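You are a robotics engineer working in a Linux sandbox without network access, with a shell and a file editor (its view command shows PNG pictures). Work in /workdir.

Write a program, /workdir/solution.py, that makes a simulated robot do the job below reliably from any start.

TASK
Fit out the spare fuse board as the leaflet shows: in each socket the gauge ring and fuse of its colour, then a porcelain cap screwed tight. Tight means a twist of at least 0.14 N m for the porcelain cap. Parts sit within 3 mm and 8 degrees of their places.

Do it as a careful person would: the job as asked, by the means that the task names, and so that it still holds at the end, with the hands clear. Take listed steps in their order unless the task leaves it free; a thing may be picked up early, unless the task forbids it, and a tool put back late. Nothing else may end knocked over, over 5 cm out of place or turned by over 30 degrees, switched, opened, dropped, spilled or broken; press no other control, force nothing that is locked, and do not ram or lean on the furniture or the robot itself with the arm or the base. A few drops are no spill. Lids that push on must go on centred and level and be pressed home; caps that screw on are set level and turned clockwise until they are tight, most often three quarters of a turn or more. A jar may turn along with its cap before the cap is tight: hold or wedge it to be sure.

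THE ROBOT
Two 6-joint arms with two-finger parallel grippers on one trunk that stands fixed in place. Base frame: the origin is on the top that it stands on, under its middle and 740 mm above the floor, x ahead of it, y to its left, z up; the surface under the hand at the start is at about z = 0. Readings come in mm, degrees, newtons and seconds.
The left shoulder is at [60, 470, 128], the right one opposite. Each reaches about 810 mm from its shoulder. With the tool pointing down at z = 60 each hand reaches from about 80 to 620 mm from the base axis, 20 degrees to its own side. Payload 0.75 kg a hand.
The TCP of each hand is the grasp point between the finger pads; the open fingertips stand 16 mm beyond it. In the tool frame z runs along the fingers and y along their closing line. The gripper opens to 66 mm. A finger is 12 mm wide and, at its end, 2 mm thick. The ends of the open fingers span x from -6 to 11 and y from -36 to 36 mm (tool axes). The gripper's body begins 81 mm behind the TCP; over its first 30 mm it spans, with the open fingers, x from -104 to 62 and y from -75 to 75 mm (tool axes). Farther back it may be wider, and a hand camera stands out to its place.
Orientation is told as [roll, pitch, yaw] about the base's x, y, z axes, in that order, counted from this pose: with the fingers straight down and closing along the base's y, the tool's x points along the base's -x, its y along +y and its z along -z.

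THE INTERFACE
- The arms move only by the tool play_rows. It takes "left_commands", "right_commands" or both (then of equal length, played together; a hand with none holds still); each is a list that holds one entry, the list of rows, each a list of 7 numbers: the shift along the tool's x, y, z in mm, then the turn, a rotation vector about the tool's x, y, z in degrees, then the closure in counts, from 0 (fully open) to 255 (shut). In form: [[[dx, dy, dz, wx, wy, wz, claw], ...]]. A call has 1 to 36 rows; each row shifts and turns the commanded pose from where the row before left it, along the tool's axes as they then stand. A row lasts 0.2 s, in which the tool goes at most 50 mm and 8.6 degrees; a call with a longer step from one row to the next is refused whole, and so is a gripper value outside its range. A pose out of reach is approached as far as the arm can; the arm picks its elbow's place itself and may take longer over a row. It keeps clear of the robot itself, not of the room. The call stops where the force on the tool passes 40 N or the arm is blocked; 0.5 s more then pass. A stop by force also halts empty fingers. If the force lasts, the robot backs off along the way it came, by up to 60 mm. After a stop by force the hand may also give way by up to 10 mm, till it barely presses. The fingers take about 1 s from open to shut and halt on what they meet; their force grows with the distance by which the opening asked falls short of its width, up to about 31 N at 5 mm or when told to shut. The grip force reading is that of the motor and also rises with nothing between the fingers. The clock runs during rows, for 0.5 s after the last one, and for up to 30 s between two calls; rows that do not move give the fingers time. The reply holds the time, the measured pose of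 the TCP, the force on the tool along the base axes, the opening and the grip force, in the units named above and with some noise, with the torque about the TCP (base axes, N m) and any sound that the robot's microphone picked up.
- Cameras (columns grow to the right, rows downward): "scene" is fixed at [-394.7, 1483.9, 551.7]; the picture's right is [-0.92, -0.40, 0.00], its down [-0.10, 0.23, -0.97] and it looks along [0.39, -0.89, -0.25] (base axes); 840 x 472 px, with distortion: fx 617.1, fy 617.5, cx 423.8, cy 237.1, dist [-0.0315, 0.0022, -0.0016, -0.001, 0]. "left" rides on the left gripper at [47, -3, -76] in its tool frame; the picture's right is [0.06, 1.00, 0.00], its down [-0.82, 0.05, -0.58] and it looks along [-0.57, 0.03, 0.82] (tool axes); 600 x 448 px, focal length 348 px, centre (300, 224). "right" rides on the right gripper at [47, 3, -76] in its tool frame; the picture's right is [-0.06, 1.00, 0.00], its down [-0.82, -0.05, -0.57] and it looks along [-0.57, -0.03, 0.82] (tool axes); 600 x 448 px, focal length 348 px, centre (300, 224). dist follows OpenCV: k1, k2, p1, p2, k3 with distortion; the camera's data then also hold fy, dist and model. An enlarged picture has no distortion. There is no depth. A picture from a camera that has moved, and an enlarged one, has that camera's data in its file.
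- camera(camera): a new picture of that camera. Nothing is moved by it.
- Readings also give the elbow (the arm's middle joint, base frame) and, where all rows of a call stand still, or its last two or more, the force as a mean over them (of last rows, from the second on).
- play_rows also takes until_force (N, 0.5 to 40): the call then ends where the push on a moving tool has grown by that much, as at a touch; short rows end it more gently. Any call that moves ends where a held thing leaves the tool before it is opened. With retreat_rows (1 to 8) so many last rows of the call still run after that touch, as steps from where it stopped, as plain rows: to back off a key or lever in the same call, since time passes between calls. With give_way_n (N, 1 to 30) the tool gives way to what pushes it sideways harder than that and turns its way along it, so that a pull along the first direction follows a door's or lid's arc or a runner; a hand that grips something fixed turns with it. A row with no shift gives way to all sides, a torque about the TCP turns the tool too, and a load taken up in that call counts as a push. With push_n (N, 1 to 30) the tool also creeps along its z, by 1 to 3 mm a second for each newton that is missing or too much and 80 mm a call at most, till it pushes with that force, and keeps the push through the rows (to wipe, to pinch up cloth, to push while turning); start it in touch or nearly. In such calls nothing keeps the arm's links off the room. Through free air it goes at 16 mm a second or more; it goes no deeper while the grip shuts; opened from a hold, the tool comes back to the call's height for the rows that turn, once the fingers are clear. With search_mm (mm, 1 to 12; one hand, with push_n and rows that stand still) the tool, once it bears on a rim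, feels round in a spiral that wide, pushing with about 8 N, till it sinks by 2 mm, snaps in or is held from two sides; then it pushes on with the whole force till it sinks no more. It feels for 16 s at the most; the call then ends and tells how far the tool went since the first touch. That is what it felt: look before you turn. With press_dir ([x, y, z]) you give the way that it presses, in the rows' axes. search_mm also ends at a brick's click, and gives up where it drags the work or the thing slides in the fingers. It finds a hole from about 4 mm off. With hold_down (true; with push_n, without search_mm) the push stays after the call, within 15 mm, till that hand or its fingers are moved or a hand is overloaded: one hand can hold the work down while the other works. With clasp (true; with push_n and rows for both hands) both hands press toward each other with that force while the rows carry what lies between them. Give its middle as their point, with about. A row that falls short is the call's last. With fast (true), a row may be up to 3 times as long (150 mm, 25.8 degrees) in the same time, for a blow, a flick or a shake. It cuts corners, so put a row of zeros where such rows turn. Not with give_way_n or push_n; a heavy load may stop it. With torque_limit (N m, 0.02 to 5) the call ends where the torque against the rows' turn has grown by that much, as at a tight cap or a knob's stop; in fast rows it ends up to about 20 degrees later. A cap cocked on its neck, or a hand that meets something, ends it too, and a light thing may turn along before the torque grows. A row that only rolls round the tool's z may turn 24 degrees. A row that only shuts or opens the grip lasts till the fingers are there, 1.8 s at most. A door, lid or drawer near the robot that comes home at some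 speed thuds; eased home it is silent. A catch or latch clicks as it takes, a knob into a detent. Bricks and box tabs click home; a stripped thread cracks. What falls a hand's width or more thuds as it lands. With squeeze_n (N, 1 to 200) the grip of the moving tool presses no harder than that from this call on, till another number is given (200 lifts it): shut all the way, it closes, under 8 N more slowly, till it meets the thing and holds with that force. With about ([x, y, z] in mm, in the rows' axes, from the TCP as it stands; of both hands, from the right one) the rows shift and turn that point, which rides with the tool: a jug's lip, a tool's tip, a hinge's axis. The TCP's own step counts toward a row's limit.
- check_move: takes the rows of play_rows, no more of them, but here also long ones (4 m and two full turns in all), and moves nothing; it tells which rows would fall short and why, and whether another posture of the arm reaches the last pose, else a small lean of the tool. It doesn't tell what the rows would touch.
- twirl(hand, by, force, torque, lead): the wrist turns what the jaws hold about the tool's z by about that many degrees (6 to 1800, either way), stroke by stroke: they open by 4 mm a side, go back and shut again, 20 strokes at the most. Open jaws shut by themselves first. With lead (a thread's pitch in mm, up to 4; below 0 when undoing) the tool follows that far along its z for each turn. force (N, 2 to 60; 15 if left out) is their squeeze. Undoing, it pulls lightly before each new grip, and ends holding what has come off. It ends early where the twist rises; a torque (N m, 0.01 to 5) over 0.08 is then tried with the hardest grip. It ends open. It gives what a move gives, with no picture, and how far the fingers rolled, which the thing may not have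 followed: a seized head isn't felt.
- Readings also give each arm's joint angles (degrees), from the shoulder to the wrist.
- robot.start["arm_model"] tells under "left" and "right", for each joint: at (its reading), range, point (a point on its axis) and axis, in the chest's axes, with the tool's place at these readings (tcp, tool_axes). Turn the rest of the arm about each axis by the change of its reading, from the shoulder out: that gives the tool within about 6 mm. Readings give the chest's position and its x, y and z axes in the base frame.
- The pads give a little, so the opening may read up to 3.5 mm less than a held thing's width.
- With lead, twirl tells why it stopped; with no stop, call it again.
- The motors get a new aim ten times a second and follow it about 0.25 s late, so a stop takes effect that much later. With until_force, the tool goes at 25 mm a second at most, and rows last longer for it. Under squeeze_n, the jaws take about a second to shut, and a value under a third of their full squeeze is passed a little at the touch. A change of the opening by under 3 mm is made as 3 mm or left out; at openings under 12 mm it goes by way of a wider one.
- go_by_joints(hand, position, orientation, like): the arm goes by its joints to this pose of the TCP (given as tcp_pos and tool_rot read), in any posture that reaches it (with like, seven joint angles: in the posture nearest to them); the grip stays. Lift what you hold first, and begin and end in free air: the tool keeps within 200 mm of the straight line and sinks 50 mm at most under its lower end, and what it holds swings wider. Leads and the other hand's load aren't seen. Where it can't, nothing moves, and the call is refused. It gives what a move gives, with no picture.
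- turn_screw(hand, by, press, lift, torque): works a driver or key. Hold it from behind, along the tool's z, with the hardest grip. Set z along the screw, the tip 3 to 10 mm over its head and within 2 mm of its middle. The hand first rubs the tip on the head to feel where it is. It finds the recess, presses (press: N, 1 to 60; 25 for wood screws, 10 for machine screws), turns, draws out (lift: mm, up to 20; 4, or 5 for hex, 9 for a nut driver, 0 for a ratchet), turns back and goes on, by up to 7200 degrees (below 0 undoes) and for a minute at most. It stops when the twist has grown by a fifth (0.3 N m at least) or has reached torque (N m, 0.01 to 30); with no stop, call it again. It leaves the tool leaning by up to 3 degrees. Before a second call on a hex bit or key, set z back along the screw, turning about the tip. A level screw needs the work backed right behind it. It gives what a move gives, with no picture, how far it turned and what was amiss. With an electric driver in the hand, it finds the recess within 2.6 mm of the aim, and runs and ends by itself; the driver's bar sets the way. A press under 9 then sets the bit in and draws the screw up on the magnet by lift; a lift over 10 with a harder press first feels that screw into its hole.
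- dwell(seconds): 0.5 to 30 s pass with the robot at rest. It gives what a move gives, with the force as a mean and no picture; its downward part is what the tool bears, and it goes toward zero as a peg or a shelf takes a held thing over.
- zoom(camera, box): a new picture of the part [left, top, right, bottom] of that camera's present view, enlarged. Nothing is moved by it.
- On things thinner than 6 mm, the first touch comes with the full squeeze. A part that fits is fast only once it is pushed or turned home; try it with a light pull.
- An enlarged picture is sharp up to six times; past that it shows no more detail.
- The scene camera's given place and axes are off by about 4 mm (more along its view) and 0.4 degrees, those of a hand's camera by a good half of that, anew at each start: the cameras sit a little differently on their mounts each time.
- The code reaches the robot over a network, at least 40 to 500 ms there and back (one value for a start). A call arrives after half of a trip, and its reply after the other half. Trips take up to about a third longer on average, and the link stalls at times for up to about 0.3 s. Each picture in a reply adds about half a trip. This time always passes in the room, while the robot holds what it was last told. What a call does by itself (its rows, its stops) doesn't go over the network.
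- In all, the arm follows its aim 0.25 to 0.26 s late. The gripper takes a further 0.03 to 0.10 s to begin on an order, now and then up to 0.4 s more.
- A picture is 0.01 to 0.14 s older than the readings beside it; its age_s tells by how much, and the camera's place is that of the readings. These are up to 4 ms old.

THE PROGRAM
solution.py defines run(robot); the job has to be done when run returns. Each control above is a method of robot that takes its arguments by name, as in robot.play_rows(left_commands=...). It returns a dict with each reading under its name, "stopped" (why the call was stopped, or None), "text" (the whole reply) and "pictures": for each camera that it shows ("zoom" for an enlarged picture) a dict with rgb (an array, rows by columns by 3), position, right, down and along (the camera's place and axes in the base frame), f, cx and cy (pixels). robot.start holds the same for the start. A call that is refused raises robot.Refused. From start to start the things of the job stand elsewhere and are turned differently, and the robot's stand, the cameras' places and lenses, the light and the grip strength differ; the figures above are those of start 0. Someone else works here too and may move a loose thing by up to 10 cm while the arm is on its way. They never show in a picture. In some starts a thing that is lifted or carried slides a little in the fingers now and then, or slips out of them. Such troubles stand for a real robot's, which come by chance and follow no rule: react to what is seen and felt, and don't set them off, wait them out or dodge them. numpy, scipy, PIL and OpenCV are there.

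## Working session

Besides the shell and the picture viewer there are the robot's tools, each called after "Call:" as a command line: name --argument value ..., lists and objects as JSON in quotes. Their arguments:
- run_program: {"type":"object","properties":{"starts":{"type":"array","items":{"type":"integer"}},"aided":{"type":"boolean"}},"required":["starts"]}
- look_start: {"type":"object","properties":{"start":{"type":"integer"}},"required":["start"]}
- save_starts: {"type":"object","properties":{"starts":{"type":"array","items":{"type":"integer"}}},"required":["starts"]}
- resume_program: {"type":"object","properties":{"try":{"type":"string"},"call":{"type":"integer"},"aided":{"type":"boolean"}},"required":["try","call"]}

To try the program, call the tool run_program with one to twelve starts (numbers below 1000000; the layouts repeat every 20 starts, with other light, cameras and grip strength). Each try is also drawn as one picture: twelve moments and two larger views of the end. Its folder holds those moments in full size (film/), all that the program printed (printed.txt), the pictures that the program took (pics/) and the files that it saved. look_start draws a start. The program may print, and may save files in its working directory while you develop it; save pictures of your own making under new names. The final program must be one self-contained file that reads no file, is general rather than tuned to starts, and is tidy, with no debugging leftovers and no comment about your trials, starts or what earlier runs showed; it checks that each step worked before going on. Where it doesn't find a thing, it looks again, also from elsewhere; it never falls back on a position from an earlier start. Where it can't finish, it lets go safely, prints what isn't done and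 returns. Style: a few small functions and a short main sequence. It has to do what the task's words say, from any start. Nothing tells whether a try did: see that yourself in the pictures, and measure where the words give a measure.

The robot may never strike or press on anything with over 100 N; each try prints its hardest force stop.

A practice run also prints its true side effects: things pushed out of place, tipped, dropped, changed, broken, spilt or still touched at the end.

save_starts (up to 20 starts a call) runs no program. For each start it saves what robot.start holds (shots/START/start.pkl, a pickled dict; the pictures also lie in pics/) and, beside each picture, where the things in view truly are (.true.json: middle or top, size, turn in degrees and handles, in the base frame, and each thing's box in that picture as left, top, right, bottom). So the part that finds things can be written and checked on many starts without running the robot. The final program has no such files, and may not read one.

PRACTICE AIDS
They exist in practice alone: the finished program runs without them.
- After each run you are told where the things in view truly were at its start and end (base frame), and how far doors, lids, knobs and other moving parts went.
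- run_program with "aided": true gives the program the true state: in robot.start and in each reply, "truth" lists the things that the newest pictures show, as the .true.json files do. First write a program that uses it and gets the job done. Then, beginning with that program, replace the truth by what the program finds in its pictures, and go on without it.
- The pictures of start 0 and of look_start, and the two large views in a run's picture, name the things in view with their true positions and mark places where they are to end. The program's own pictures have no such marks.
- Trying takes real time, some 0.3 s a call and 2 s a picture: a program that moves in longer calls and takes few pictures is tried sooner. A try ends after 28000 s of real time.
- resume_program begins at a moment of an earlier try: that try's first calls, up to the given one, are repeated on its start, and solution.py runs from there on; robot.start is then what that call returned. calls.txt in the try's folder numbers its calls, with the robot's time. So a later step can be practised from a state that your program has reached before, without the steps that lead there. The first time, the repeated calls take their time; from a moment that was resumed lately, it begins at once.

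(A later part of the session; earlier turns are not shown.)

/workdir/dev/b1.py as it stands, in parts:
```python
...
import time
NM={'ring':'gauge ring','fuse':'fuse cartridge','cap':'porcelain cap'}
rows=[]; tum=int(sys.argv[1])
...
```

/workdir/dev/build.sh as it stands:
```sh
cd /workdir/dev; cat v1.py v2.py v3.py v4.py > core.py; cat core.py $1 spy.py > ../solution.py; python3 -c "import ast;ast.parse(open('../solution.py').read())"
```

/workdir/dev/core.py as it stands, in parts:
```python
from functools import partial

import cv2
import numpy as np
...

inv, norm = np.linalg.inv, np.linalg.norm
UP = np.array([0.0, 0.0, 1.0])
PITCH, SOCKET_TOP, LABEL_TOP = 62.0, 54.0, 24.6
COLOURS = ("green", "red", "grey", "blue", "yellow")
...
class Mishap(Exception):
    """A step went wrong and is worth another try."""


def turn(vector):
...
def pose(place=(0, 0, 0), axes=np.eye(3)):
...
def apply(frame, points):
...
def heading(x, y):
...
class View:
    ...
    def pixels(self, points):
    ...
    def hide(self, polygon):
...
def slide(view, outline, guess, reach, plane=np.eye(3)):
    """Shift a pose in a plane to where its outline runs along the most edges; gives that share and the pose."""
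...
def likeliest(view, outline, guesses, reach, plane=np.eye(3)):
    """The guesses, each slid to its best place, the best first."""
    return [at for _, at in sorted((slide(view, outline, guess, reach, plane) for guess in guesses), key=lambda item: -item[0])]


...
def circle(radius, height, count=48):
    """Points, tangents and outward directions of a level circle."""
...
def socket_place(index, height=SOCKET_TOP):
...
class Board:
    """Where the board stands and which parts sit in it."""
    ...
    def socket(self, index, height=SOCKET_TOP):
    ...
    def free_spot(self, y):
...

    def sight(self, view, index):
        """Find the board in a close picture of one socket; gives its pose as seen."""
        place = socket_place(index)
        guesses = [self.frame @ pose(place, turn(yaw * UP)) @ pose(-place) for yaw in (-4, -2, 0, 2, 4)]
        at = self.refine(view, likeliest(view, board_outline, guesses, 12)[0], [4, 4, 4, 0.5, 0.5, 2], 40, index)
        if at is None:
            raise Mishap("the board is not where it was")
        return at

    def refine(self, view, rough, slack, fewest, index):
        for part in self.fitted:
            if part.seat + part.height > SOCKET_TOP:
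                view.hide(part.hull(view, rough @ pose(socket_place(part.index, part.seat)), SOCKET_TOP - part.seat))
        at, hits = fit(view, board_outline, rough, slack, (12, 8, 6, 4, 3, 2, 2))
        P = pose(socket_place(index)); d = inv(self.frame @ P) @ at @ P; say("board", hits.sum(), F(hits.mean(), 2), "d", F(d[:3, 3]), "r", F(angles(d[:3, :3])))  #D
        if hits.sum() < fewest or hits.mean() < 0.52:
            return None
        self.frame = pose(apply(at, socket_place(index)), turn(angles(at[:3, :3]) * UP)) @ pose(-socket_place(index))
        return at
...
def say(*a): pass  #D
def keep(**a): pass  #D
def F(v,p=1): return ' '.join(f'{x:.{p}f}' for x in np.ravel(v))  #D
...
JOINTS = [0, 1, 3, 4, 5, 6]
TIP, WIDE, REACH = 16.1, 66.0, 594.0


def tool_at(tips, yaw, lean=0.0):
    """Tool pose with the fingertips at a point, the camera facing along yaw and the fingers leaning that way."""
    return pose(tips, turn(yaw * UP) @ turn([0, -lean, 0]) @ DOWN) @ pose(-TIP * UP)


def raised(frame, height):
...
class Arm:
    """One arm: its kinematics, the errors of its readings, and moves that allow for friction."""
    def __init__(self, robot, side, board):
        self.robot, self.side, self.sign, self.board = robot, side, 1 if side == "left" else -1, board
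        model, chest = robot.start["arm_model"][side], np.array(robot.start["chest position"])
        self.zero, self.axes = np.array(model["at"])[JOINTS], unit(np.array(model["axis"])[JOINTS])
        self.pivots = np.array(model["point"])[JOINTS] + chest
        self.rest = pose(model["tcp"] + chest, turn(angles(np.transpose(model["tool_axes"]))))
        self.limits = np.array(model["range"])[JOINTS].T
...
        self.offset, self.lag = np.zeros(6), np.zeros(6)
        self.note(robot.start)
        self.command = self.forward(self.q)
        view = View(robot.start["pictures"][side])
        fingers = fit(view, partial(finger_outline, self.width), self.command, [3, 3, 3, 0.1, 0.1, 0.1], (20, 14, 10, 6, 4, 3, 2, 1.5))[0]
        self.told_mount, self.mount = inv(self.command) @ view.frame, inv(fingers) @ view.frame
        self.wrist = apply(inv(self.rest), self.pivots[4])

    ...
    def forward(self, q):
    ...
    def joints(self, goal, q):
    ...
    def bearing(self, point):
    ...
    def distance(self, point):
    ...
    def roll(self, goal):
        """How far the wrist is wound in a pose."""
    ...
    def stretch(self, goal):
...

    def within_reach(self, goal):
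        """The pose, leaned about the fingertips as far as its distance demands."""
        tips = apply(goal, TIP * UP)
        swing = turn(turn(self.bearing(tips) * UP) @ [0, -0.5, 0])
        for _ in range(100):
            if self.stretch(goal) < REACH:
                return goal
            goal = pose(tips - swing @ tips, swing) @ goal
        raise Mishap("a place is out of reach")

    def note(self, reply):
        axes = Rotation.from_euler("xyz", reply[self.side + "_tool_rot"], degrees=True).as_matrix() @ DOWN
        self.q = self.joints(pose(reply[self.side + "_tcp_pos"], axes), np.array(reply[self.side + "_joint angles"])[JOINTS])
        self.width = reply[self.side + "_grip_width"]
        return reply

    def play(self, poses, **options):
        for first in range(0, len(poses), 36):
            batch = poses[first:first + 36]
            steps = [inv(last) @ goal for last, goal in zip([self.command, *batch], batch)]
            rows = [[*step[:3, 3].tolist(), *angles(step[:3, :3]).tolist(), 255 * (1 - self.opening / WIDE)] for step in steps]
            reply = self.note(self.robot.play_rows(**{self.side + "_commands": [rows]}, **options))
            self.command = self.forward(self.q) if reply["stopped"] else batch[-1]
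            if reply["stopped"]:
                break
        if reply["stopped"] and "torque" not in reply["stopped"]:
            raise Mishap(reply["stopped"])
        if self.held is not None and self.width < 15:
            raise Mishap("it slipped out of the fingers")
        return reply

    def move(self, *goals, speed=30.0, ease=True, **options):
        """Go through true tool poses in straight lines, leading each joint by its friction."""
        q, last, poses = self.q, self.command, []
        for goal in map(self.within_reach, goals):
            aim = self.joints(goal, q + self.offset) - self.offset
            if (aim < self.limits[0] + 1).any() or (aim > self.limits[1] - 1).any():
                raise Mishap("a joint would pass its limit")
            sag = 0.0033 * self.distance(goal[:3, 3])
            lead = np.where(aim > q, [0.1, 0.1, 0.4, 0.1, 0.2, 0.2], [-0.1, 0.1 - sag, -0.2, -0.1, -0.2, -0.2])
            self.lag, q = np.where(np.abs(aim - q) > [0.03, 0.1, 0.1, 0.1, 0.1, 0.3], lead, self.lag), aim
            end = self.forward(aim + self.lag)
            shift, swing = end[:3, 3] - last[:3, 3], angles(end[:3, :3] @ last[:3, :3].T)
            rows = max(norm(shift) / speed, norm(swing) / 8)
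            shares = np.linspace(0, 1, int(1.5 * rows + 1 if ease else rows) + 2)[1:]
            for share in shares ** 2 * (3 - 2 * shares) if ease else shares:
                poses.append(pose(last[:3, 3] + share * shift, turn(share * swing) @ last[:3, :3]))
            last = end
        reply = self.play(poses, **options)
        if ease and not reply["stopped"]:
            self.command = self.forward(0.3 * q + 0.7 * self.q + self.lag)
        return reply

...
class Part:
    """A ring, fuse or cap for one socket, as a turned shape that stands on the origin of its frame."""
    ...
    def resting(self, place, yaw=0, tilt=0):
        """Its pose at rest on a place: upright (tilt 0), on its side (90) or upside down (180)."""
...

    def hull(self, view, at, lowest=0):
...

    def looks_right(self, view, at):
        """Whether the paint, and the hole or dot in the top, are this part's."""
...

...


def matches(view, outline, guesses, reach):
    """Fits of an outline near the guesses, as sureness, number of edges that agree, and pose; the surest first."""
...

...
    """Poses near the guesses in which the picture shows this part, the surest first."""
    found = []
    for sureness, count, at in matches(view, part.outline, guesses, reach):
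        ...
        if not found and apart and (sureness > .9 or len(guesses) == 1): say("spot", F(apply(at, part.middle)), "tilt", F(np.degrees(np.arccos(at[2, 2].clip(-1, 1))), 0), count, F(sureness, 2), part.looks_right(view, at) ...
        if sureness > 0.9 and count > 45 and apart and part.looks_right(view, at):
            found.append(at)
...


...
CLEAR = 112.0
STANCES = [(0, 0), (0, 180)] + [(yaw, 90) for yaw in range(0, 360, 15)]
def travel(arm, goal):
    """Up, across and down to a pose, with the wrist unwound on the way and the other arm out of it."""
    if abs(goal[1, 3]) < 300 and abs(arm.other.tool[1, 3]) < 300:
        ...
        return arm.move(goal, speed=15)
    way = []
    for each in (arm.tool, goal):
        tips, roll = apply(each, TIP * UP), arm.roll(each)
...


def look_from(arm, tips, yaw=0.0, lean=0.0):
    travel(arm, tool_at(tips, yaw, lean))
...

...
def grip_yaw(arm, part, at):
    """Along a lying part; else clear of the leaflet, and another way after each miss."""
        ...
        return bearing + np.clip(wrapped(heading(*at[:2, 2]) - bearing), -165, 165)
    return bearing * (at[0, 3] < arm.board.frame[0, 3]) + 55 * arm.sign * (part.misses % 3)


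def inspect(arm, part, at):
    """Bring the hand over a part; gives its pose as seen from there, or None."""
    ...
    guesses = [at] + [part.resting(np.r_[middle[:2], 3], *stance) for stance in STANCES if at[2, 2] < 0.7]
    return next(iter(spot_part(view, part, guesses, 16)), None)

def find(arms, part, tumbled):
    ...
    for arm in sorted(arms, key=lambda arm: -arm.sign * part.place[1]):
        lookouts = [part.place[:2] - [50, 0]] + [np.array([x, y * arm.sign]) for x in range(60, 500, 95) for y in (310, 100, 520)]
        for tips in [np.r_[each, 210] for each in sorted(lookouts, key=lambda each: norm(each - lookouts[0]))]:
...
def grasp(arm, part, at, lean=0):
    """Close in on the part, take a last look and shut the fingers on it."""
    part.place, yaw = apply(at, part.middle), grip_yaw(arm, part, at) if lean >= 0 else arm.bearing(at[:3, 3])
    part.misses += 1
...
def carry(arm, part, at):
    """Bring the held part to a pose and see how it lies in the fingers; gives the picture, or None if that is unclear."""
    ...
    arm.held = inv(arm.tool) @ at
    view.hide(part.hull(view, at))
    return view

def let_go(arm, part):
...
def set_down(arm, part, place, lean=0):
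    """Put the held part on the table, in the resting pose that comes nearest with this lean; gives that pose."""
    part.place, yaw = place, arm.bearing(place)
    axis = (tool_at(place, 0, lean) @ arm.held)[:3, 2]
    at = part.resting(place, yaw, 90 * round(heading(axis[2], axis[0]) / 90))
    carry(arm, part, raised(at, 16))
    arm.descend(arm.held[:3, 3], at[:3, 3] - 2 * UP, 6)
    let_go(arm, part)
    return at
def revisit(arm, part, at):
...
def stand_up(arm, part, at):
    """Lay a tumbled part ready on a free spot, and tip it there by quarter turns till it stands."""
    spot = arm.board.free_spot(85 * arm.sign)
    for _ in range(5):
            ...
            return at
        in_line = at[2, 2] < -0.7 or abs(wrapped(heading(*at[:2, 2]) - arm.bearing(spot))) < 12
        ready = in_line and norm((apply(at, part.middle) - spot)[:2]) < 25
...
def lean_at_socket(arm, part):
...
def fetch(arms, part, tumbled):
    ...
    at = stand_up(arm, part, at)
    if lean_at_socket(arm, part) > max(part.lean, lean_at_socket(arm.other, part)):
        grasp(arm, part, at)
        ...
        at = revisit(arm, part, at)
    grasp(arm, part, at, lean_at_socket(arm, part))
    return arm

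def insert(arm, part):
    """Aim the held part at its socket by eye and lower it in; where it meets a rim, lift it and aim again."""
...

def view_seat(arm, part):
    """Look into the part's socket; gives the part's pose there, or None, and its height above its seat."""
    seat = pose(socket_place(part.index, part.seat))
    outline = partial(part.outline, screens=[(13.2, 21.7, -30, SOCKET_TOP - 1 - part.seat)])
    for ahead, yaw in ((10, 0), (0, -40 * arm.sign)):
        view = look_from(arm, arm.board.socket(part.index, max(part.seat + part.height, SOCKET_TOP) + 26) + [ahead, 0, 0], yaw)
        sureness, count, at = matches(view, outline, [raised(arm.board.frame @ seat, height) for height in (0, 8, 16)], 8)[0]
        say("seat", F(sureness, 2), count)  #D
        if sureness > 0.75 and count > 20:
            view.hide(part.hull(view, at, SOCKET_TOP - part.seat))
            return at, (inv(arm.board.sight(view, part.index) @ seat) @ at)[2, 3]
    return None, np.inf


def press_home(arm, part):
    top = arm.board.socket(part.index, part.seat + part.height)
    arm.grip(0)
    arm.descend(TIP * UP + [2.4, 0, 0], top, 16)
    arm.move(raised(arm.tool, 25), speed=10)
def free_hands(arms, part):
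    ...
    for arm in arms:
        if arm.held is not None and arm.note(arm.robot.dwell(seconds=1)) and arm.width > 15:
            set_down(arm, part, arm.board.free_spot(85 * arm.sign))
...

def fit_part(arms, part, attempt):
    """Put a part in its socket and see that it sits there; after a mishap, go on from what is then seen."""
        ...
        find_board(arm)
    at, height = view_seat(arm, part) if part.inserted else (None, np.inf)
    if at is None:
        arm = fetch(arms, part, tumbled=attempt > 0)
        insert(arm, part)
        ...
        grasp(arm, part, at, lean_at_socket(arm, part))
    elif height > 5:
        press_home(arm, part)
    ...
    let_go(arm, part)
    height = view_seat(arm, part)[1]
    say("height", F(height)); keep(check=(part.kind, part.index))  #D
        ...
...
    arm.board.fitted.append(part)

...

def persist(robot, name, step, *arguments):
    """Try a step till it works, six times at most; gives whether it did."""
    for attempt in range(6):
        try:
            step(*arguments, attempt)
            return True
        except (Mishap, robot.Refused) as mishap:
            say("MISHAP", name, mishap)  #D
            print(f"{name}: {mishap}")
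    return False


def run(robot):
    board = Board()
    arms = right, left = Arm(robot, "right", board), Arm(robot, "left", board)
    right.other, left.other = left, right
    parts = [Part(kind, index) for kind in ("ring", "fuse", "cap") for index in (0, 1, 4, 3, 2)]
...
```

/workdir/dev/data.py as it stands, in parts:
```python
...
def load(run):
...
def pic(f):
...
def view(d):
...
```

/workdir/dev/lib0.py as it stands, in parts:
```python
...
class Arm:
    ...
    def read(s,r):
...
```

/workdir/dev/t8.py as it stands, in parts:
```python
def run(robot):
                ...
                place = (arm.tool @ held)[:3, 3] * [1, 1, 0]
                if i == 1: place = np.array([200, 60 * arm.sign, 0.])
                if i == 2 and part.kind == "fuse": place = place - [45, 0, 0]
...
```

```bash
cd /workdir/dev && sh build.sh && python3 - <<'E'
from data import *
from core import *
import types
st=pickle.load(open('../shots/0/start.pkl','rb')); a=Arm(types.SimpleNamespace(start=st),'right',None)
for t,off in (([200,-85,25],40),([200,-50,25],40),([200,-50,25],-40),([215,0,25],50),([200,105,25],0)):
    t=np.array(t,float); out=[]
    q0=a.joints(tool_at(t,a.bearing(t)+off),a.q); g=tool_at(t,a.bearing(t)+off,-40); out.append(F(a.stretch(g),0)+': '+F(a.joints(g,q0)[3:],0)); q=q0
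    for l in range(0,51,5):
        q=a.joints(tool_at(t,a.bearing(t)+off,l),q)
        if l in(0,20,35,50): out.append(F(q[3:],0))
    print(F(t,0),off,' | '.join(out))
E
python3 - <<'E'
import sys; sys.path.insert(0,'/workdir/dev')
from data import *
from core import *
ims=[]
for r,n,i in (('017_start8',187,2),('017_start5',175,3),('017_start18',212,2),('017_start4',None,2),('017_start6',None,0),('017_start6',None,4)):
    L=load(r); d=L[n] if n else [d for d in L if d.get('check')==('ring',i)][0]; v=view(d); c=apply(inv(v.frame)@d['board'],socket_place(i,48)); u=v.pixels(c); s=200/(2*20*v.f/c[2])
    ims.append(cv2.warpAffine(pic(d)['rgb'],np.float32([[s,0,100-s*u[0]],[0,s,100-s*u[1]]]),(200,200),flags=cv2.INTER_CUBIC))
for r,i in (('017_start8',2),('017_start5',2),('017_start18',2),('017_start4',2),('017_start6',2),('015_start7',2)):
    L=load(r); d=[d for d in L if d.get('check')==('ring',3)][0]; v=view(d); c=apply(inv(v.frame)@d['board'],socket_place(i,48)); u=v.pixels(c); s=200/(2*20*v.f/c[2])
    ims.append(cv2.warpAffine(pic(d)['rgb'],np.float32([[s,0,100-s*u[0]],[0,s,100-s*u[1]]]),(200,200),flags=cv2.INTER_CUBIC))
Image.fromarray(np.vstack([np.hstack(ims[:6]),np.hstack(ims[6:])])).save('/workdir/dev/m.png')
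E
```

```text
200 -85 25 40 527: -19 102 -28 | -0 59 -40 | 23 41 -63 | 53 35 -96 | 84 42 -130
200 -50 25 40 560: -20 108 -31 | -0 63 -40 | 21 43 -61 | 51 36 -92 | 82 41 -126
200 -50 25 -40 560: 20 108 31 | 0 63 40 | -21 43 61 | -51 36 92 | -82 41 126
215 0 25 50 597: -27 116 -45 | -0 69 -50 | 21 52 -69 | 45 47 -92 | 69 50 -117
200 105 25 0 733: 0 424 -0 | -0 95 -0 | 0 51 -0 | 0 25 -0 | -0 -1 -0
```

View /workdir/dev/m.png

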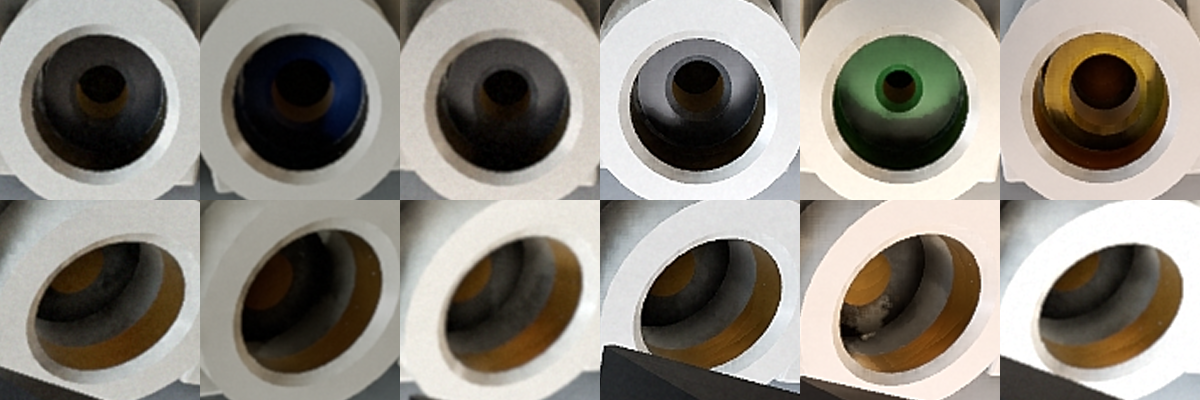

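```bash
cd /workdir/dev; cat > b7.py <<'E'
from data import *
from core import *
import collections,copy
R=collections.defaultdict(list)
for r in sorted(glob.glob('../runs/01[57]_*')):
    L=load(r[8:]); b=Board()
    for d in L:
        if 'check' not in d: continue
        part=Part(*d['check']); v=view(d); b.frame=d['board']; new=str(part) not in map(str,b.fitted); b.fitted.append(part)
        if not new: continue
        try: B=b.sight(copy.deepcopy(v),part.index)
        except Mishap: print('lost',r,d['n']); continue
        def scan(p):
            o=partial(p.outline,screens=[(11.5,21.7,-30,SOCKET_TOP-1-p.seat)])
            return max((slide(v,o,B@pose(socket_place(p.index,p.seat+h)),3 if p.kind=='fuse' else 1)[0],h) for h in range(-14,22))
        R[part.kind].append((*scan(part),r[8:],d['n']))
        e={0:1,1:2,4:3,3:2}.get(part.index)
        if e: R['no '+part.kind].append((*scan(Part(part.kind,e)),r[8:],d['n']))
for k in sorted(R):
    A=np.array([x[:2] for x in R[k]]); print(k,len(A),F(np.percentile(A[:,0],[0,5,50,95,100]),2),dict(sorted(collections.Counter(A[:,1].astype(int).tolist()).items())))
E
python3 b7.py
```

```text
cap 55 0.62 0.67 0.72 0.77 0.79 {0: 46, 1: 5, 2: 3, 8: 1}
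fuse 63 0.64 0.66 0.75 0.81 0.84 {0: 1, 1: 13, 2: 21, 3: 21, 4: 7}
no cap 46 0.15 0.16 0.22 0.30 0.31 {-14: 3, -13: 2, -12: 1, -8: 1, -6: 2, -5: 6, -4: 8, -3: 7, -2: 12, -1: 4}
no fuse 52 0.13 0.18 0.22 0.30 0.31 {-14: 10, -13: 9, -12: 8, -11: 4, -10: 2, -9: 9, -8: 4, -7: 3, -6: 1, -5: 1, -4: 1}
no ring 52 0.31 0.34 0.42 0.52 0.55 {-10: 1, -9: 3, -8: 3, -7: 6, -6: 6, -5: 6, -4: 5, -3: 6, -2: 9, -1: 7}
ring 65 0.38 0.50 0.66 0.83 0.86 {-4: 4, -3: 8, -2: 16, -1: 20, 0: 11, 1: 5, 2: 1}
```

```bash
cd /workdir/dev && cat > ed.py <<'E'
class Ed:
    def __init__(s,f): s.f=f; s.s=open(f).read()
    def sub(s,a,b):
        assert s.s.count(a)==1,(s.s.count(a),a); s.s=s.s.replace(a,b); return s
    def span(s,a,b,new):
        i=s.s.index(a); j=s.s.index(b,i); s.s=s.s[:i]+new+s.s[j:]; return s
    def save(s): open(s.f,'w').write(s.s)
E
python3 - <<'E'
from ed import Ed
e=Ed('v1.py')
e.sub('''    """A step went wrong and is worth another try."""
''','''    """A step went wrong; it is tried again till the same has happened so many times."""

    def __init__(self, text, times=4):
        super().__init__(text)
        self.times = times
''').sub("from functools import partial","from copy import deepcopy\nfrom functools import partial")
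e.sub('''    def sight(self, view, index):
        """Find the board in a close picture of one socket; gives its pose as seen."""
        place = socket_place(index)''','''    def sight(self, view, index):
        """Find the board in a close picture of one socket; gives its pose as seen."""
        place = socket_place(index)''')
e.sub('''            if part.seat + part.height > SOCKET_TOP:
                view.hide(part.hull(view, rough @ pose(socket_place(part.index, part.seat)), SOCKET_TOP - part.seat))
''','''            part.hide(view, rough @ pose(socket_place(part.index, part.seat)), SOCKET_TOP - part.seat)
''').save()
e=Ed('v2.py')
e.sub("TIP, WIDE, REACH = 16.1, 66.0, 594.0","TIP, WIDE, REACH = 16.1, 66.0, 594.0\nTIPS = np.array([2.4, 0, TIP])")
e.s=e.s.replace("pose(-TIP * UP)","pose(-TIPS)").replace("TIP * UP","TIPS")
e.span("    def within_reach","    def note",'''    def within_reach(self, goal):
        """The pose, leaned about the fingertips where it lies too far from the arm's base or too near it."""
        tips = apply(goal, TIPS)
        room = (145 if abs(self.roll(goal)) < 12 else 190) * (tips[2] < 100)
        swing = turn(turn(self.bearing(tips) * UP) @ [0, 0.5 if self.distance(tips) < 300 else -0.5, 0])
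        for _ in range(80):
            if self.stretch(goal) < REACH and self.distance(apply(goal, -60 * UP)) > room:
                return goal
            goal = pose(tips - swing @ tips, swing) @ goal
        raise Mishap("a place is out of reach")

''')
e.span("            self.command = self.forward(self.q) if","    def move",'''            short = "out of reach" in reply["text"]
            self.command = self.forward(self.q) if reply["stopped"] or short else batch[-1]
            if reply["stopped"] or short:
                break
        if self.held is not None and (self.width < 15 or "left the tool" in reply["text"]):
            self.held, self.dropped = None, True
            raise Mishap("it slipped out of the fingers", 10)
        if short or reply["stopped"] and "torque" not in reply["stopped"]:
            raise Mishap("the arm stopped short")
        return reply

''')
e.sub("self.q, self.opening, self.held, self.other = self.zero, WIDE, None, None","self.q, self.opening, self.held, self.dropped, self.other = self.zero, WIDE, None, False, None").save()
e=Ed('v3.py')
e.span("    def hull","    def looks_right",'''    def hide(self, view, at, lowest=0):
        """Blank out of a picture what stands of the part above a height."""
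        if lowest < self.height:
            points = np.vstack([circle(radius + 0.5, max(height, lowest), 16)[0] for _, radius, *ends in self.tubes for height in ends])
            view.hide(cv2.convexHull(np.float32(view.pixels(apply(inv(view.frame) @ at, points))))[:, 0])

''')
e.sub("def spot_part(view, part, guesses, reach):","def spot_part(view, part, guesses, reach, doubt=0.0):").sub('''shows this part, the surest first."""
    found''','''shows this part, the surest first; doubt tells against tumbled ones."""
    found''').sub("if sureness > 0.9 and count > 45","if sureness > 0.9 + doubt * (at[2, 2] < 0.7) and count > 45").save()
e=Ed('v4.py'); e.s=e.s.replace("TIP * UP + [2.4, 0, 0]","TIPS").replace("TIP * UP","TIPS")
e.span("    way = []\n","def look_from",'''    way, overs, yaws = [], [], []
    for end in (arm.tool, goal):
        tips = apply(end, TIPS)
        overs.append(np.r_[tips[:2], max(tips[2], CLEAR)])
        yaws.append(arm.bearing(tips) + arm.roll(end))
        way.append(pose(overs[-1] - tips) @ end if end[2, 2] < -0.85 else tool_at(overs[-1], yaws[-1]))
    if abs(yaws[1] - yaws[0]) > 150:
        way.insert(1, tool_at(np.mean(overs, 0), np.mean(yaws)))
    return arm.move(*way, goal, speed=30 if arm.held is None else 18)


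''').sub("with the wrist unwound on the way and the other arm out of it","with the other arm out of the way")
e.sub("+ 55 * arm.sign * (part.misses % 3)","+ 55 * arm.sign * (part.misses % 3) * (arm.distance(at[:3, 3]) > 200)")
e.sub("spot_part(view, part, guesses, 16)","spot_part(view, part, guesses, 16, 0.2)").sub("(310, 100, 520)","(320, 140, 520)")
e.sub('''grip_yaw(arm, part, at) if lean >= 0 else arm.bearing(at[:3, 3])''','''grip_yaw(arm, part, at) if lean >= 0 else tipping_yaw(arm, at[:3, 3])''')
e.sub("def inspect(",'''def tipping_yaw(arm, place):
    """The way in which the hand can lean far to and fro without straightening its wrist."""
    return arm.bearing(place) - 40 * arm.sign


def inspect(''')
e.sub('''    part.place, yaw = place, arm.bearing(place)
    axis''','''    axis''').sub("part.resting(place, yaw, 90 *","part.resting(place, tipping_yaw(arm, place), 90 *").sub("    carry(arm, part, raised(at, 16))\n","    carry(arm, part, raised(at, 16))\n    part.place = place\n")
e.sub("heading(*at[:2, 2]) - arm.bearing(spot)","heading(*at[:2, 2]) - tipping_yaw(arm, spot)"); e.s=e.s.replace("85 * arm.sign","60 * arm.sign")
e.sub("    view.hide(part.hull(view, at))\n","    part.hide(view, at)\n")
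e.span("def view_seat","def press_home",'''def view_seat(arm, part):
    """Look into the part's socket; gives the part's pose there, or None, and whether it is down on its seat."""
    seat, rim = pose(socket_place(part.index, part.seat)), SOCKET_TOP - part.seat
    outline, found = partial(part.outline, screens=[(11.5, 21.7, -30, rim - 1)]), None
    for ahead, yaw in ((5, 0), (0, -30 * arm.sign)):
        view = look_from(arm, arm.board.socket(part.index, part.seat + max(part.height, rim) + 26) + [ahead, 0, 0], yaw)
        rest = deepcopy(view)
        part.hide(rest, arm.board.frame @ seat, rim)
        home = arm.board.sight(rest, part.index) @ seat
        share, at = max((slide(view, outline, raised(home, height), 3 if part.kind == "fuse" else 1.5) for height in range(-5, 20)), key=first)
        say("seat", F(share, 2), F((at - home)[2, 3]))  #D
        found = at if share > 0.35 else found
        if share > 0.35 and (at - home)[2, 3] < (3.5 if part.kind == "cap" else 6.5):
            return at, True
    return found, False


''')
e.span("        if arm.held is not None and arm.note","def fit_part",'''        if arm.held is not None:
            set_down(arm, part, arm.board.free_spot(60 * arm.sign))
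        elif arm.opening < WIDE:
            let_go(arm, part)


''')
e.sub("at, height = view_seat(arm, part) if part.inserted else (None, np.inf)","at, seated = view_seat(arm, part) if part.inserted else (None, False)").sub("elif height > 5:","elif not seated:")
e.span("    height = view_seat(arm, part)[1]","    arm.board.fitted.append",'''    if not view_seat(arm, part)[1]:
        raise Mishap("it is not seated")
    keep(check=(part.kind, part.index))  #D
''')
e.sub("tumbled=attempt > 0)","tumbled=attempt > 0 or arm.dropped or arm.other.dropped)")
e.span("    if lean_at_socket(arm, part) > max","    grasp(arm, part, at, lean_at_socket(arm, part))\n    return arm",'''    lean = lean_at_socket(arm, part)
    taker = arm.other if lean > max(part.lean, lean_at_socket(arm.other, part)) else arm
    if taker is not arm or arm.distance(at[:3, 3]) < 145 + 1.5 * lean:
        grasp(arm, part, at)
        at = revisit(taker, part, set_down(arm, part, arm.board.free_spot(0)))
''').sub("    grasp(arm, part, at, lean_at_socket(arm, part))\n    return arm","    grasp(taker, part, at, lean_at_socket(taker, part))\n    return taker")
e.span("def persist","def run",'''def persist(robot, name, step, *arguments):
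    """Try a step till it works or keeps failing in the same way; gives whether it worked."""
    mishaps = []
    while True:
        try:
            step(*arguments, len(mishaps))
            return True
        except (Mishap, robot.Refused) as mishap:
            say("MISHAP", name, mishap)  #D
            print(f"{name}: {mishap}")
            mishaps.append(str(mishap))
            if mishaps.count(str(mishap)) >= getattr(mishap, "times", 3) or len(mishaps) >= 16:
                return False


''').save()
for f in('v1.py','v3.py'):
    e=Ed(f); e.s=e.s.replace("key=lambda item: -item[0]","key=first, reverse=True"); e.save()
Ed('v1.py').sub("inv, norm = np.linalg.inv, np.linalg.norm","inv, norm, first = np.linalg.inv, np.linalg.norm, itemgetter(0)").sub("from functools import partial\n","from functools import partial\nfrom operator import itemgetter\n").save()
e=Ed('v2.py'); e.s=e.s.replace("for first in range","for start in range").replace("poses[first:first + 36]","poses[start:start + 36]"); e.save()
E
sh build.sh
cat > b8.py <<'E'
# close-look sureness of true tumbled parts and of false ones
from data import *
from core import *
import collections
NM={'ring':'gauge ring','fuse':'fuse cartridge','cap':'porcelain cap'}; R=collections.defaultdict(list); rng=np.random.default_rng(0)
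for s in (1,3,4,8):
    for d in load(f'016_start{s}'):
        if d.get('look') in(None,'all') or d['tool'][2,3]>150: continue
        c,k=d['look'].split(); part=Part(k,COLOURS.index(c) if k!='cap' else 0); v=view(d); tips=apply(d['tool'],TIPS)
        t=min([t for t in d['truth'] if t['name']==NM[k]],key=lambda t:norm(t['centre'][:2]-tips[:2]))
        def best(p):
            return next(((su,n,np.degrees(np.arccos(at[2,2].clip(-1,1))),at) for su,n,at in matches(v,part.outline,[part.resting(np.r_[p[:2],3],*x) for x in STANCES],16) if n>45 and part.looks_right(v,at)),(0,0,0,np.eye(4)))
        if t['tilt']>20 and d['tool'][2,3]<120: b=best(t['centre']); R[k].append(f"{s}:{d['n']} {b[0]:.2f}"+(f" t{t['tilt']}/{b[2]:.0f}" if abs(t['tilt']-b[2])>8 else ''))
        if k=='cap' and d['tool'][2,3]>90:
            for _ in range(4):
                b=best(apply(d['tool'],[rng.uniform(-40,5),rng.choice([-1,1])*rng.uniform(35,80),100]))
                if all(norm(apply(b[3],part.middle)[:2]-x['centre'][:2])>25 for x in d['truth'] if x['name']==NM[k]): R['false'].append(round(float(b[0]),2))
R['false']=sorted(R['false'])[-6:]+[len(R['false'])]
for k in R: print(k,*R[k],sep=', ')
E
python3 b8.py
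```

```text
false, 0.51, 0.54, 0.6, 0.63, 0.64, 0.68, 92
cap, 1:35 1.39, 1:38 1.30, 1:60 1.42, 1:63 1.44, 1:83 0.99 t161/177, 1:85 0.87 t161/177, 4:34 1.47, 4:36 1.42, 4:57 1.34, 4:59 1.13, 4:79 1.47, 4:81 1.43, 8:34 1.49, 8:36 1.42, 8:59 1.53, 8:62 1.41, 8:81 1.41, 8:83 1.38
ring, 1:122 1.46, 1:124 1.72, 4:153 1.58 t180/0, 4:156 1.63 t180/0
fuse, 1:170 1.46, 1:172 1.53, 1:191 0.00 t90/0, 1:193 0.91, 3:179 1.48, 3:182 1.45, 3:203 1.43, 3:205 1.47, 4:176 1.49, 4:178 1.49, 4:200 0.79 t112/91, 4:202 0.73 t112/91, 8:168 1.41, 8:170 1.41, 8:189 1.36, 8:191 1.36
```

```bash
cd /workdir/dev; ls; cat build.sh; wc -l v1.py v2.py v3.py v4.py; cat v1.py
```

```text
a1.py
a10.py
a11.py
a12.py
a13.py
a14.py
a15.py
a16.py
a17.py
a18.py
a19.py
a2.py
a3.py
a4.py
a5.py
a6.py
a7.py
a8.py
a9.py
b1.py
b1_0.pkl
b1_1.pkl
b2.py
b3.py
b4.pkl
b4.py
b5.py
b6.py
b7.py
b8.py
build.sh
core.py
data.py
ed.py
fake.py
lay.py
lib0.py
m.png
m1.png
m_left0.png
m_left1.png
m_right0.png
m_right1.png
m_scene0.png
m_scene1.png
mont.py
old
ov.py
plot.py
said.py
show.py
spy.py
t1.py
t2.py
t3.py
t4.py
t5.py
t6.py
t7.py
t8.py
t9.py
tr.py
v1.py
v2.py
v3.py
v4.py
cd /workdir/dev; cat v1.py v2.py v3.py v4.py > core.py; cat core.py $1 spy.py > ../solution.py; python3 -c "import ast;ast.parse(open('../solution.py').read())"
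  254 v1.py
  179 v2.py
  124 v3.py
  343 v4.py
  900 total
from copy import deepcopy
from functools import partial
from operator import itemgetter

import cv2
import numpy as np
from scipy.optimize import least_squares
from scipy.spatial.transform import Rotation

inv, norm, first = np.linalg.inv, np.linalg.norm, itemgetter(0)
UP = np.array([0.0, 0.0, 1.0])
PITCH, SOCKET_TOP, LABEL_TOP = 62.0, 54.0, 24.6
COLOURS = ("green", "red", "grey", "blue", "yellow")
HUES = {"green": (132, 45), "red": (358, 16), "blue": (217, 25), "yellow": (46, 15)}
BRASS = (37, 20)


class Mishap(Exception):
    """A step went wrong; it is tried again till the same has happened so many times."""

    def __init__(self, text, times=4):
        super().__init__(text)
        self.times = times


def turn(vector):
    return Rotation.from_rotvec(vector, degrees=True).as_matrix()


def angles(matrix):
    return Rotation.from_matrix(matrix).as_rotvec(degrees=True)


def pose(place=(0, 0, 0), axes=np.eye(3)):
    out = np.eye(4)
    out[:3, :3], out[:3, 3] = axes, place
    return out


def apply(frame, points):
    return np.asarray(points) @ frame[:3, :3].T + frame[:3, 3]


def unit(vectors):
    return vectors / (np.linalg.norm(vectors, axis=-1, keepdims=True) + 1e-9)


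def heading(x, y):
    return np.degrees(np.arctan2(y, x))


def wrapped(angle):
    return (angle + 180) % 360 - 180


class View:
    def __init__(self, picture):
        self.rgb = cv2.GaussianBlur(picture["rgb"].astype(np.float32), (0, 0), 0.8)
        self.f, self.centre = picture["f"], np.float32([picture["cx"], picture["cy"]]) - 0.5
        self.frame = pose(picture["position"], turn(angles(np.c_[picture["right"], picture["down"], picture["along"]])))
        self.free = np.zeros(self.rgb.shape[:2], np.float32)
        self.free[3:-3, 3:-3] = 1
        slope = cv2.Sobel(np.sqrt(self.rgb), -1, 1, 0) + 1j * cv2.Sobel(np.sqrt(self.rgb), -1, 0, 1)
        grain = (slope ** 2).sum(2) / ((np.abs(slope) ** 2).sum(2) + 8) * self.free
        self.grain = cv2.GaussianBlur(np.float32(np.dstack([grain.real, grain.imag])), (0, 0), 0.7)

    def pixels(self, points):
        return points[..., :2] / np.maximum(points[..., 2:], 1) * self.f + self.centre

    def sample(self, image, pixels):
        pixels = pixels.astype(np.float32)
        return cv2.remap(image, pixels[..., 0], pixels[..., 1], cv2.INTER_LINEAR)

    def sees(self, pixels):
        return self.sample(self.free, pixels[None])[0] > 0.99

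    def hide(self, polygon):
        polygon = [np.clip(polygon, -9999, 9999).round().astype(np.int32)]
        for image in (self.free, self.grain):
            cv2.fillPoly(image, polygon, 0)
            cv2.polylines(image, polygon, True, 0, 8)


def square(reach, step):
    """A level grid of points round the origin."""
    count = int(reach / step + 0.5)
    return np.mgrid[-count:count + 1, -count:count + 1, 0:1].reshape(3, -1).T * step


def slide(view, outline, guess, reach, plane=np.eye(3)):
    """Shift a pose in a plane to where its outline runs along the most edges; gives that share and the pose."""
    seen = inv(view.frame) @ guess
    points, tangents, _ = outline(inv(seen)[:3, 3])
    way = (unit(view.pixels(apply(seen, points + 0.1 * tangents)) - view.pixels(apply(seen, points))) @ [1, 1j]) ** 2
    shifts = square(reach, 2 * norm(apply(seen, points), axis=1).min() / view.f) @ plane.T
    grain = view.sample(view.grain, view.pixels(np.float32(apply(seen, points)) + np.float32(shifts @ view.frame[:3, :3])[:, None]))
    score = grain.reshape(len(shifts), -1) @ np.float32(np.c_[way.real, way.imag]).ravel() / -len(points)
    return score.max(), pose(shifts[score.argmax()]) @ guess


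def likeliest(view, outline, guesses, reach, plane=np.eye(3)):
    """The guesses, each slid to its best place, the best first."""
    return [at for _, at in sorted((slide(view, outline, guess, reach, plane) for guess in guesses), key=first, reverse=True)]


def find_edges(view, pixels, normals, signs, reach):
    """Offset along each normal to the best edge near by, and that edge's strength."""
    steps = np.arange(-reach - 1.5, reach + 1.6, 0.5)
    strip = view.sample(view.rgb, pixels[:, None] + normals[:, None] * steps[:, None])
    fall = (strip[:, :-4] - strip[:, 4:]) / 2
    white = strip.min(2)
    strength = np.where(signs[:, None] == 0, norm(fall, axis=2), signs[:, None] * (white[:, :-4] - white[:, 4:]) / 2)
    before, middle, after = strength[:, :-2], strength[:, 1:-1], strength[:, 2:]
    peaks = np.where((middle >= before) & (middle > after), np.maximum(middle, 0), 0)
    best = np.arange(len(pixels)), (np.sqrt(peaks) * np.exp(-0.5 * (steps[3:-3] / reach) ** 2)).argmax(1)
    shift = 0.25 * (before[best] - after[best]) / np.minimum(before[best] - 2 * middle[best] + after[best], -1e-3)
    return steps[3:-3][best[1]] + np.clip(shift, -0.25, 0.25), peaks[best]


def fit(view, outline, guess, slack, reaches, faint=6):
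    """The pose near a guess that lays an outline on the picture's edges; and which edges agree."""
    seen, spread = inv(view.frame) @ guess, 0.0
    for reach in reaches:
        points, tangents, signs = outline(inv(seen)[:3, 3])
        keep = view.sees(view.pixels(apply(seen, points)))
        if keep.sum() < 12:
            return guess, np.zeros(1, bool)
        points, tangents, signs = points[keep], tangents[keep], signs[keep]
        pixels = view.pixels(apply(seen, points))
        normals = unit(view.pixels(apply(seen, points + 0.1 * tangents)) - pixels)[:, ::-1] * [-1, 1]
        offsets, strength = find_edges(view, pixels, normals, signs, reach)
        found = pixels + normals * offsets[:, None]
        for _ in range(5):
            at = apply(seen, points)
            miss = ((found - view.pixels(at)) * normals).sum(1) - spread * signs
            pull = np.c_[normals, -(normals * at[:, :2]).sum(1) / at[:, 2]] * view.f / at[:, 2:] @ seen[:3, :3]
            slope = np.c_[pull, np.radians(np.cross(points, pull)), signs]
            weight = np.clip(strength / faint - 0.5, 0, 1) / (1 + (miss / (0.4 * reach)) ** 2) ** 2
            away = inv(view.frame @ seen) @ guess
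            stiff = (0.5 * reach / np.r_[slack, 0.1 * reach ** -0.5]) ** 2
            step = np.linalg.solve(slope.T * weight @ slope + np.diag(stiff),
                                   slope.T @ (weight * miss) + stiff * np.r_[away[:3, 3], angles(away[:3, :3]), -spread])
            seen, spread = seen @ pose(step[:3], turn(step[3:6])), spread + step[6]
        hits = (strength > faint) & (np.abs(miss) < 0.5 * reach)
    view.dbg = (pixels, found, hits, miss); trace(view)  #D
    return view.frame @ seen, hits


def circle(radius, height, count=48):
    """Points, tangents and outward directions of a level circle."""
    around = np.arange(count) * 2 * np.pi / count
    out = np.c_[np.cos(around), np.sin(around), np.zeros(count)]
    return out * radius + height * UP, np.cross(UP, out), out


def socket_place(index, height=SOCKET_TOP):
    return np.array([0, (2 - index) * PITCH, height])


def board_outline(eye):
    """Edges of the label, its colour bars and the sockets; white lies left of each tangent."""
    edges = []

    def line(start, end, count, height=LABEL_TOP):
        start, end = np.array([*start, height]), np.array([*end, height])
        edges.append(np.c_[start + np.linspace(0.15, 0.85, count)[:, None] * (end - start), np.tile(unit(end - start), (count, 1))])

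    for index in range(5):
        centre = socket_place(index, 0)
        low, high = centre[1] - 27.4, centre[1] + 27.4
        line((-39.2, low), (-39.2, high), 12)
        line((-39.2, high), (-29.9, high), 5)
        line((-29.9, low), (-39.2, low), 5)
        line((-64.0, high), (-64.0, low), 8)
        corners = centre[:2] + 25.7 * np.array([(-1, -1), (1, -1), (1, 1), (-1, 1)])
        for side in range(4):
            line(corners[side - 1], corners[side], 5, 27.7)
        points, tangents, _ = circle(21.7, SOCKET_TOP, 32)
        edges.append(np.c_[points + centre, tangents])
        points, tangents, out = circle(13.2, SOCKET_TOP - 2, 24)
        sight = eye - centre - points
        edges.append(np.c_[points + centre, -tangents][(out * sight).sum(1) < 0.3 * sight[:, 2]])
    line((-64.0, -156), (-39.2, -156), 6)
    line((-39.2, 156), (-64.0, 156), 6)
    edges = np.vstack(edges)
    return edges[:, :3], edges[:, 3:], np.ones(len(edges))


def likeness(rgb, shade, pale=0.3):
    """How much each pixel has a shade (a hue and its spread), from 0 to 1."""
    hue, saturation, value = cv2.split(cv2.cvtColor(rgb, cv2.COLOR_RGB2HSV))
    near = np.clip(2 - 2 * np.abs(wrapped(hue - shade[0])) / shade[1], 0, 1)
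    return near * np.clip(2 * (saturation / pale - 1), 0, 1) * np.clip((value - 35) / 25, 0, 1)


def whiteness(rgb):
    return np.clip((rgb.min(2) - 110) / 60, 0, 1) * np.clip(10 * rgb.min(2) / (rgb.max(2) + 1) - 7.5, 0, 1)


class Board:
    """Where the board stands and which parts sit in it."""

    def __init__(self):
        self.frame, self.fitted = pose([380, 0, 0]), []

    def socket(self, index, height=SOCKET_TOP):
        return apply(self.frame, socket_place(index, height))

    def free_spot(self, y):
        return np.array([min(220 - abs(y) / 4, self.frame[0, 3] - 145), y, 0])

    def is_clear_of(self, place):
        """Whether a place is off the board and the leaflet behind it."""
        x, y, _ = apply(inv(self.frame), place)
        return x < -60 or abs(y) > 160 + max(0, x - 60) / 2

    def spot(self, view):
        """Find the board from afar by its row of colour bars on white; gives its pose as seen, or None."""
        best = (0.12, None)
        for yaw in range(-30, 31, 3):
            places = apply(self.frame @ pose(axes=turn(yaw * UP)), square(300, 2)).reshape(301, 301, 3)
            pixels = view.pixels(apply(inv(view.frame), places + LABEL_TOP * UP))
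            rgb = view.sample(view.rgb, pixels) * view.sample(view.free, pixels)[..., None]
            white, score = cv2.blur(whiteness(rgb), (31, 11)), 0
            for colour, shade in HUES.items():
                like, shift = likeness(rgb, shade), (COLOURS.index(colour) - 2) * 31
                bar = np.maximum(cv2.blur(like, (27, 5)) - cv2.blur(like, (35, 17)), 0)
                score += np.roll(bar, (17, shift), (0, 1)) * np.minimum(0.5 + np.roll(white, (26, shift), (0, 1)), 0.8)
            if score.max() > best[0]:
                best = score.max(), pose(places.reshape(-1, 3)[score.argmax()], self.frame[:3, :3] @ turn(yaw * UP))
        return None if best[1] is None else self.refine(view, best[1], [20, 20, 20, 5, 5, 5], 120, 2)

    def sight(self, view, index):
        """Find the board in a close picture of one socket; gives its pose as seen."""
        place = socket_place(index)
        guesses = [self.frame @ pose(place, turn(yaw * UP)) @ pose(-place) for yaw in (-4, -2, 0, 2, 4)]
        at = self.refine(view, likeliest(view, board_outline, guesses, 12)[0], [4, 4, 4, 0.5, 0.5, 2], 40, index)
        if at is None:
            raise Mishap("the board is not where it was")
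        return at

    def refine(self, view, rough, slack, fewest, index):
        for part in self.fitted:
            part.hide(view, rough @ pose(socket_place(part.index, part.seat)), SOCKET_TOP - part.seat)
        at, hits = fit(view, board_outline, rough, slack, (12, 8, 6, 4, 3, 2, 2))
        P = pose(socket_place(index)); d = inv(self.frame @ P) @ at @ P; say("board", hits.sum(), F(hits.mean(), 2), "d", F(d[:3, 3]), "r", F(angles(d[:3, :3])))  #D
        if hits.sum() < fewest or hits.mean() < 0.52:
            return None
        self.frame = pose(apply(at, socket_place(index)), turn(angles(at[:3, :3]) * UP)) @ pose(-socket_place(index))
        return at
def trace(view): pass  #D
def say(*a): pass  #D
def keep(**a): pass  #D
def F(v,p=1): return ' '.join(f'{x:.{p}f}' for x in np.ravel(v))  #D
```

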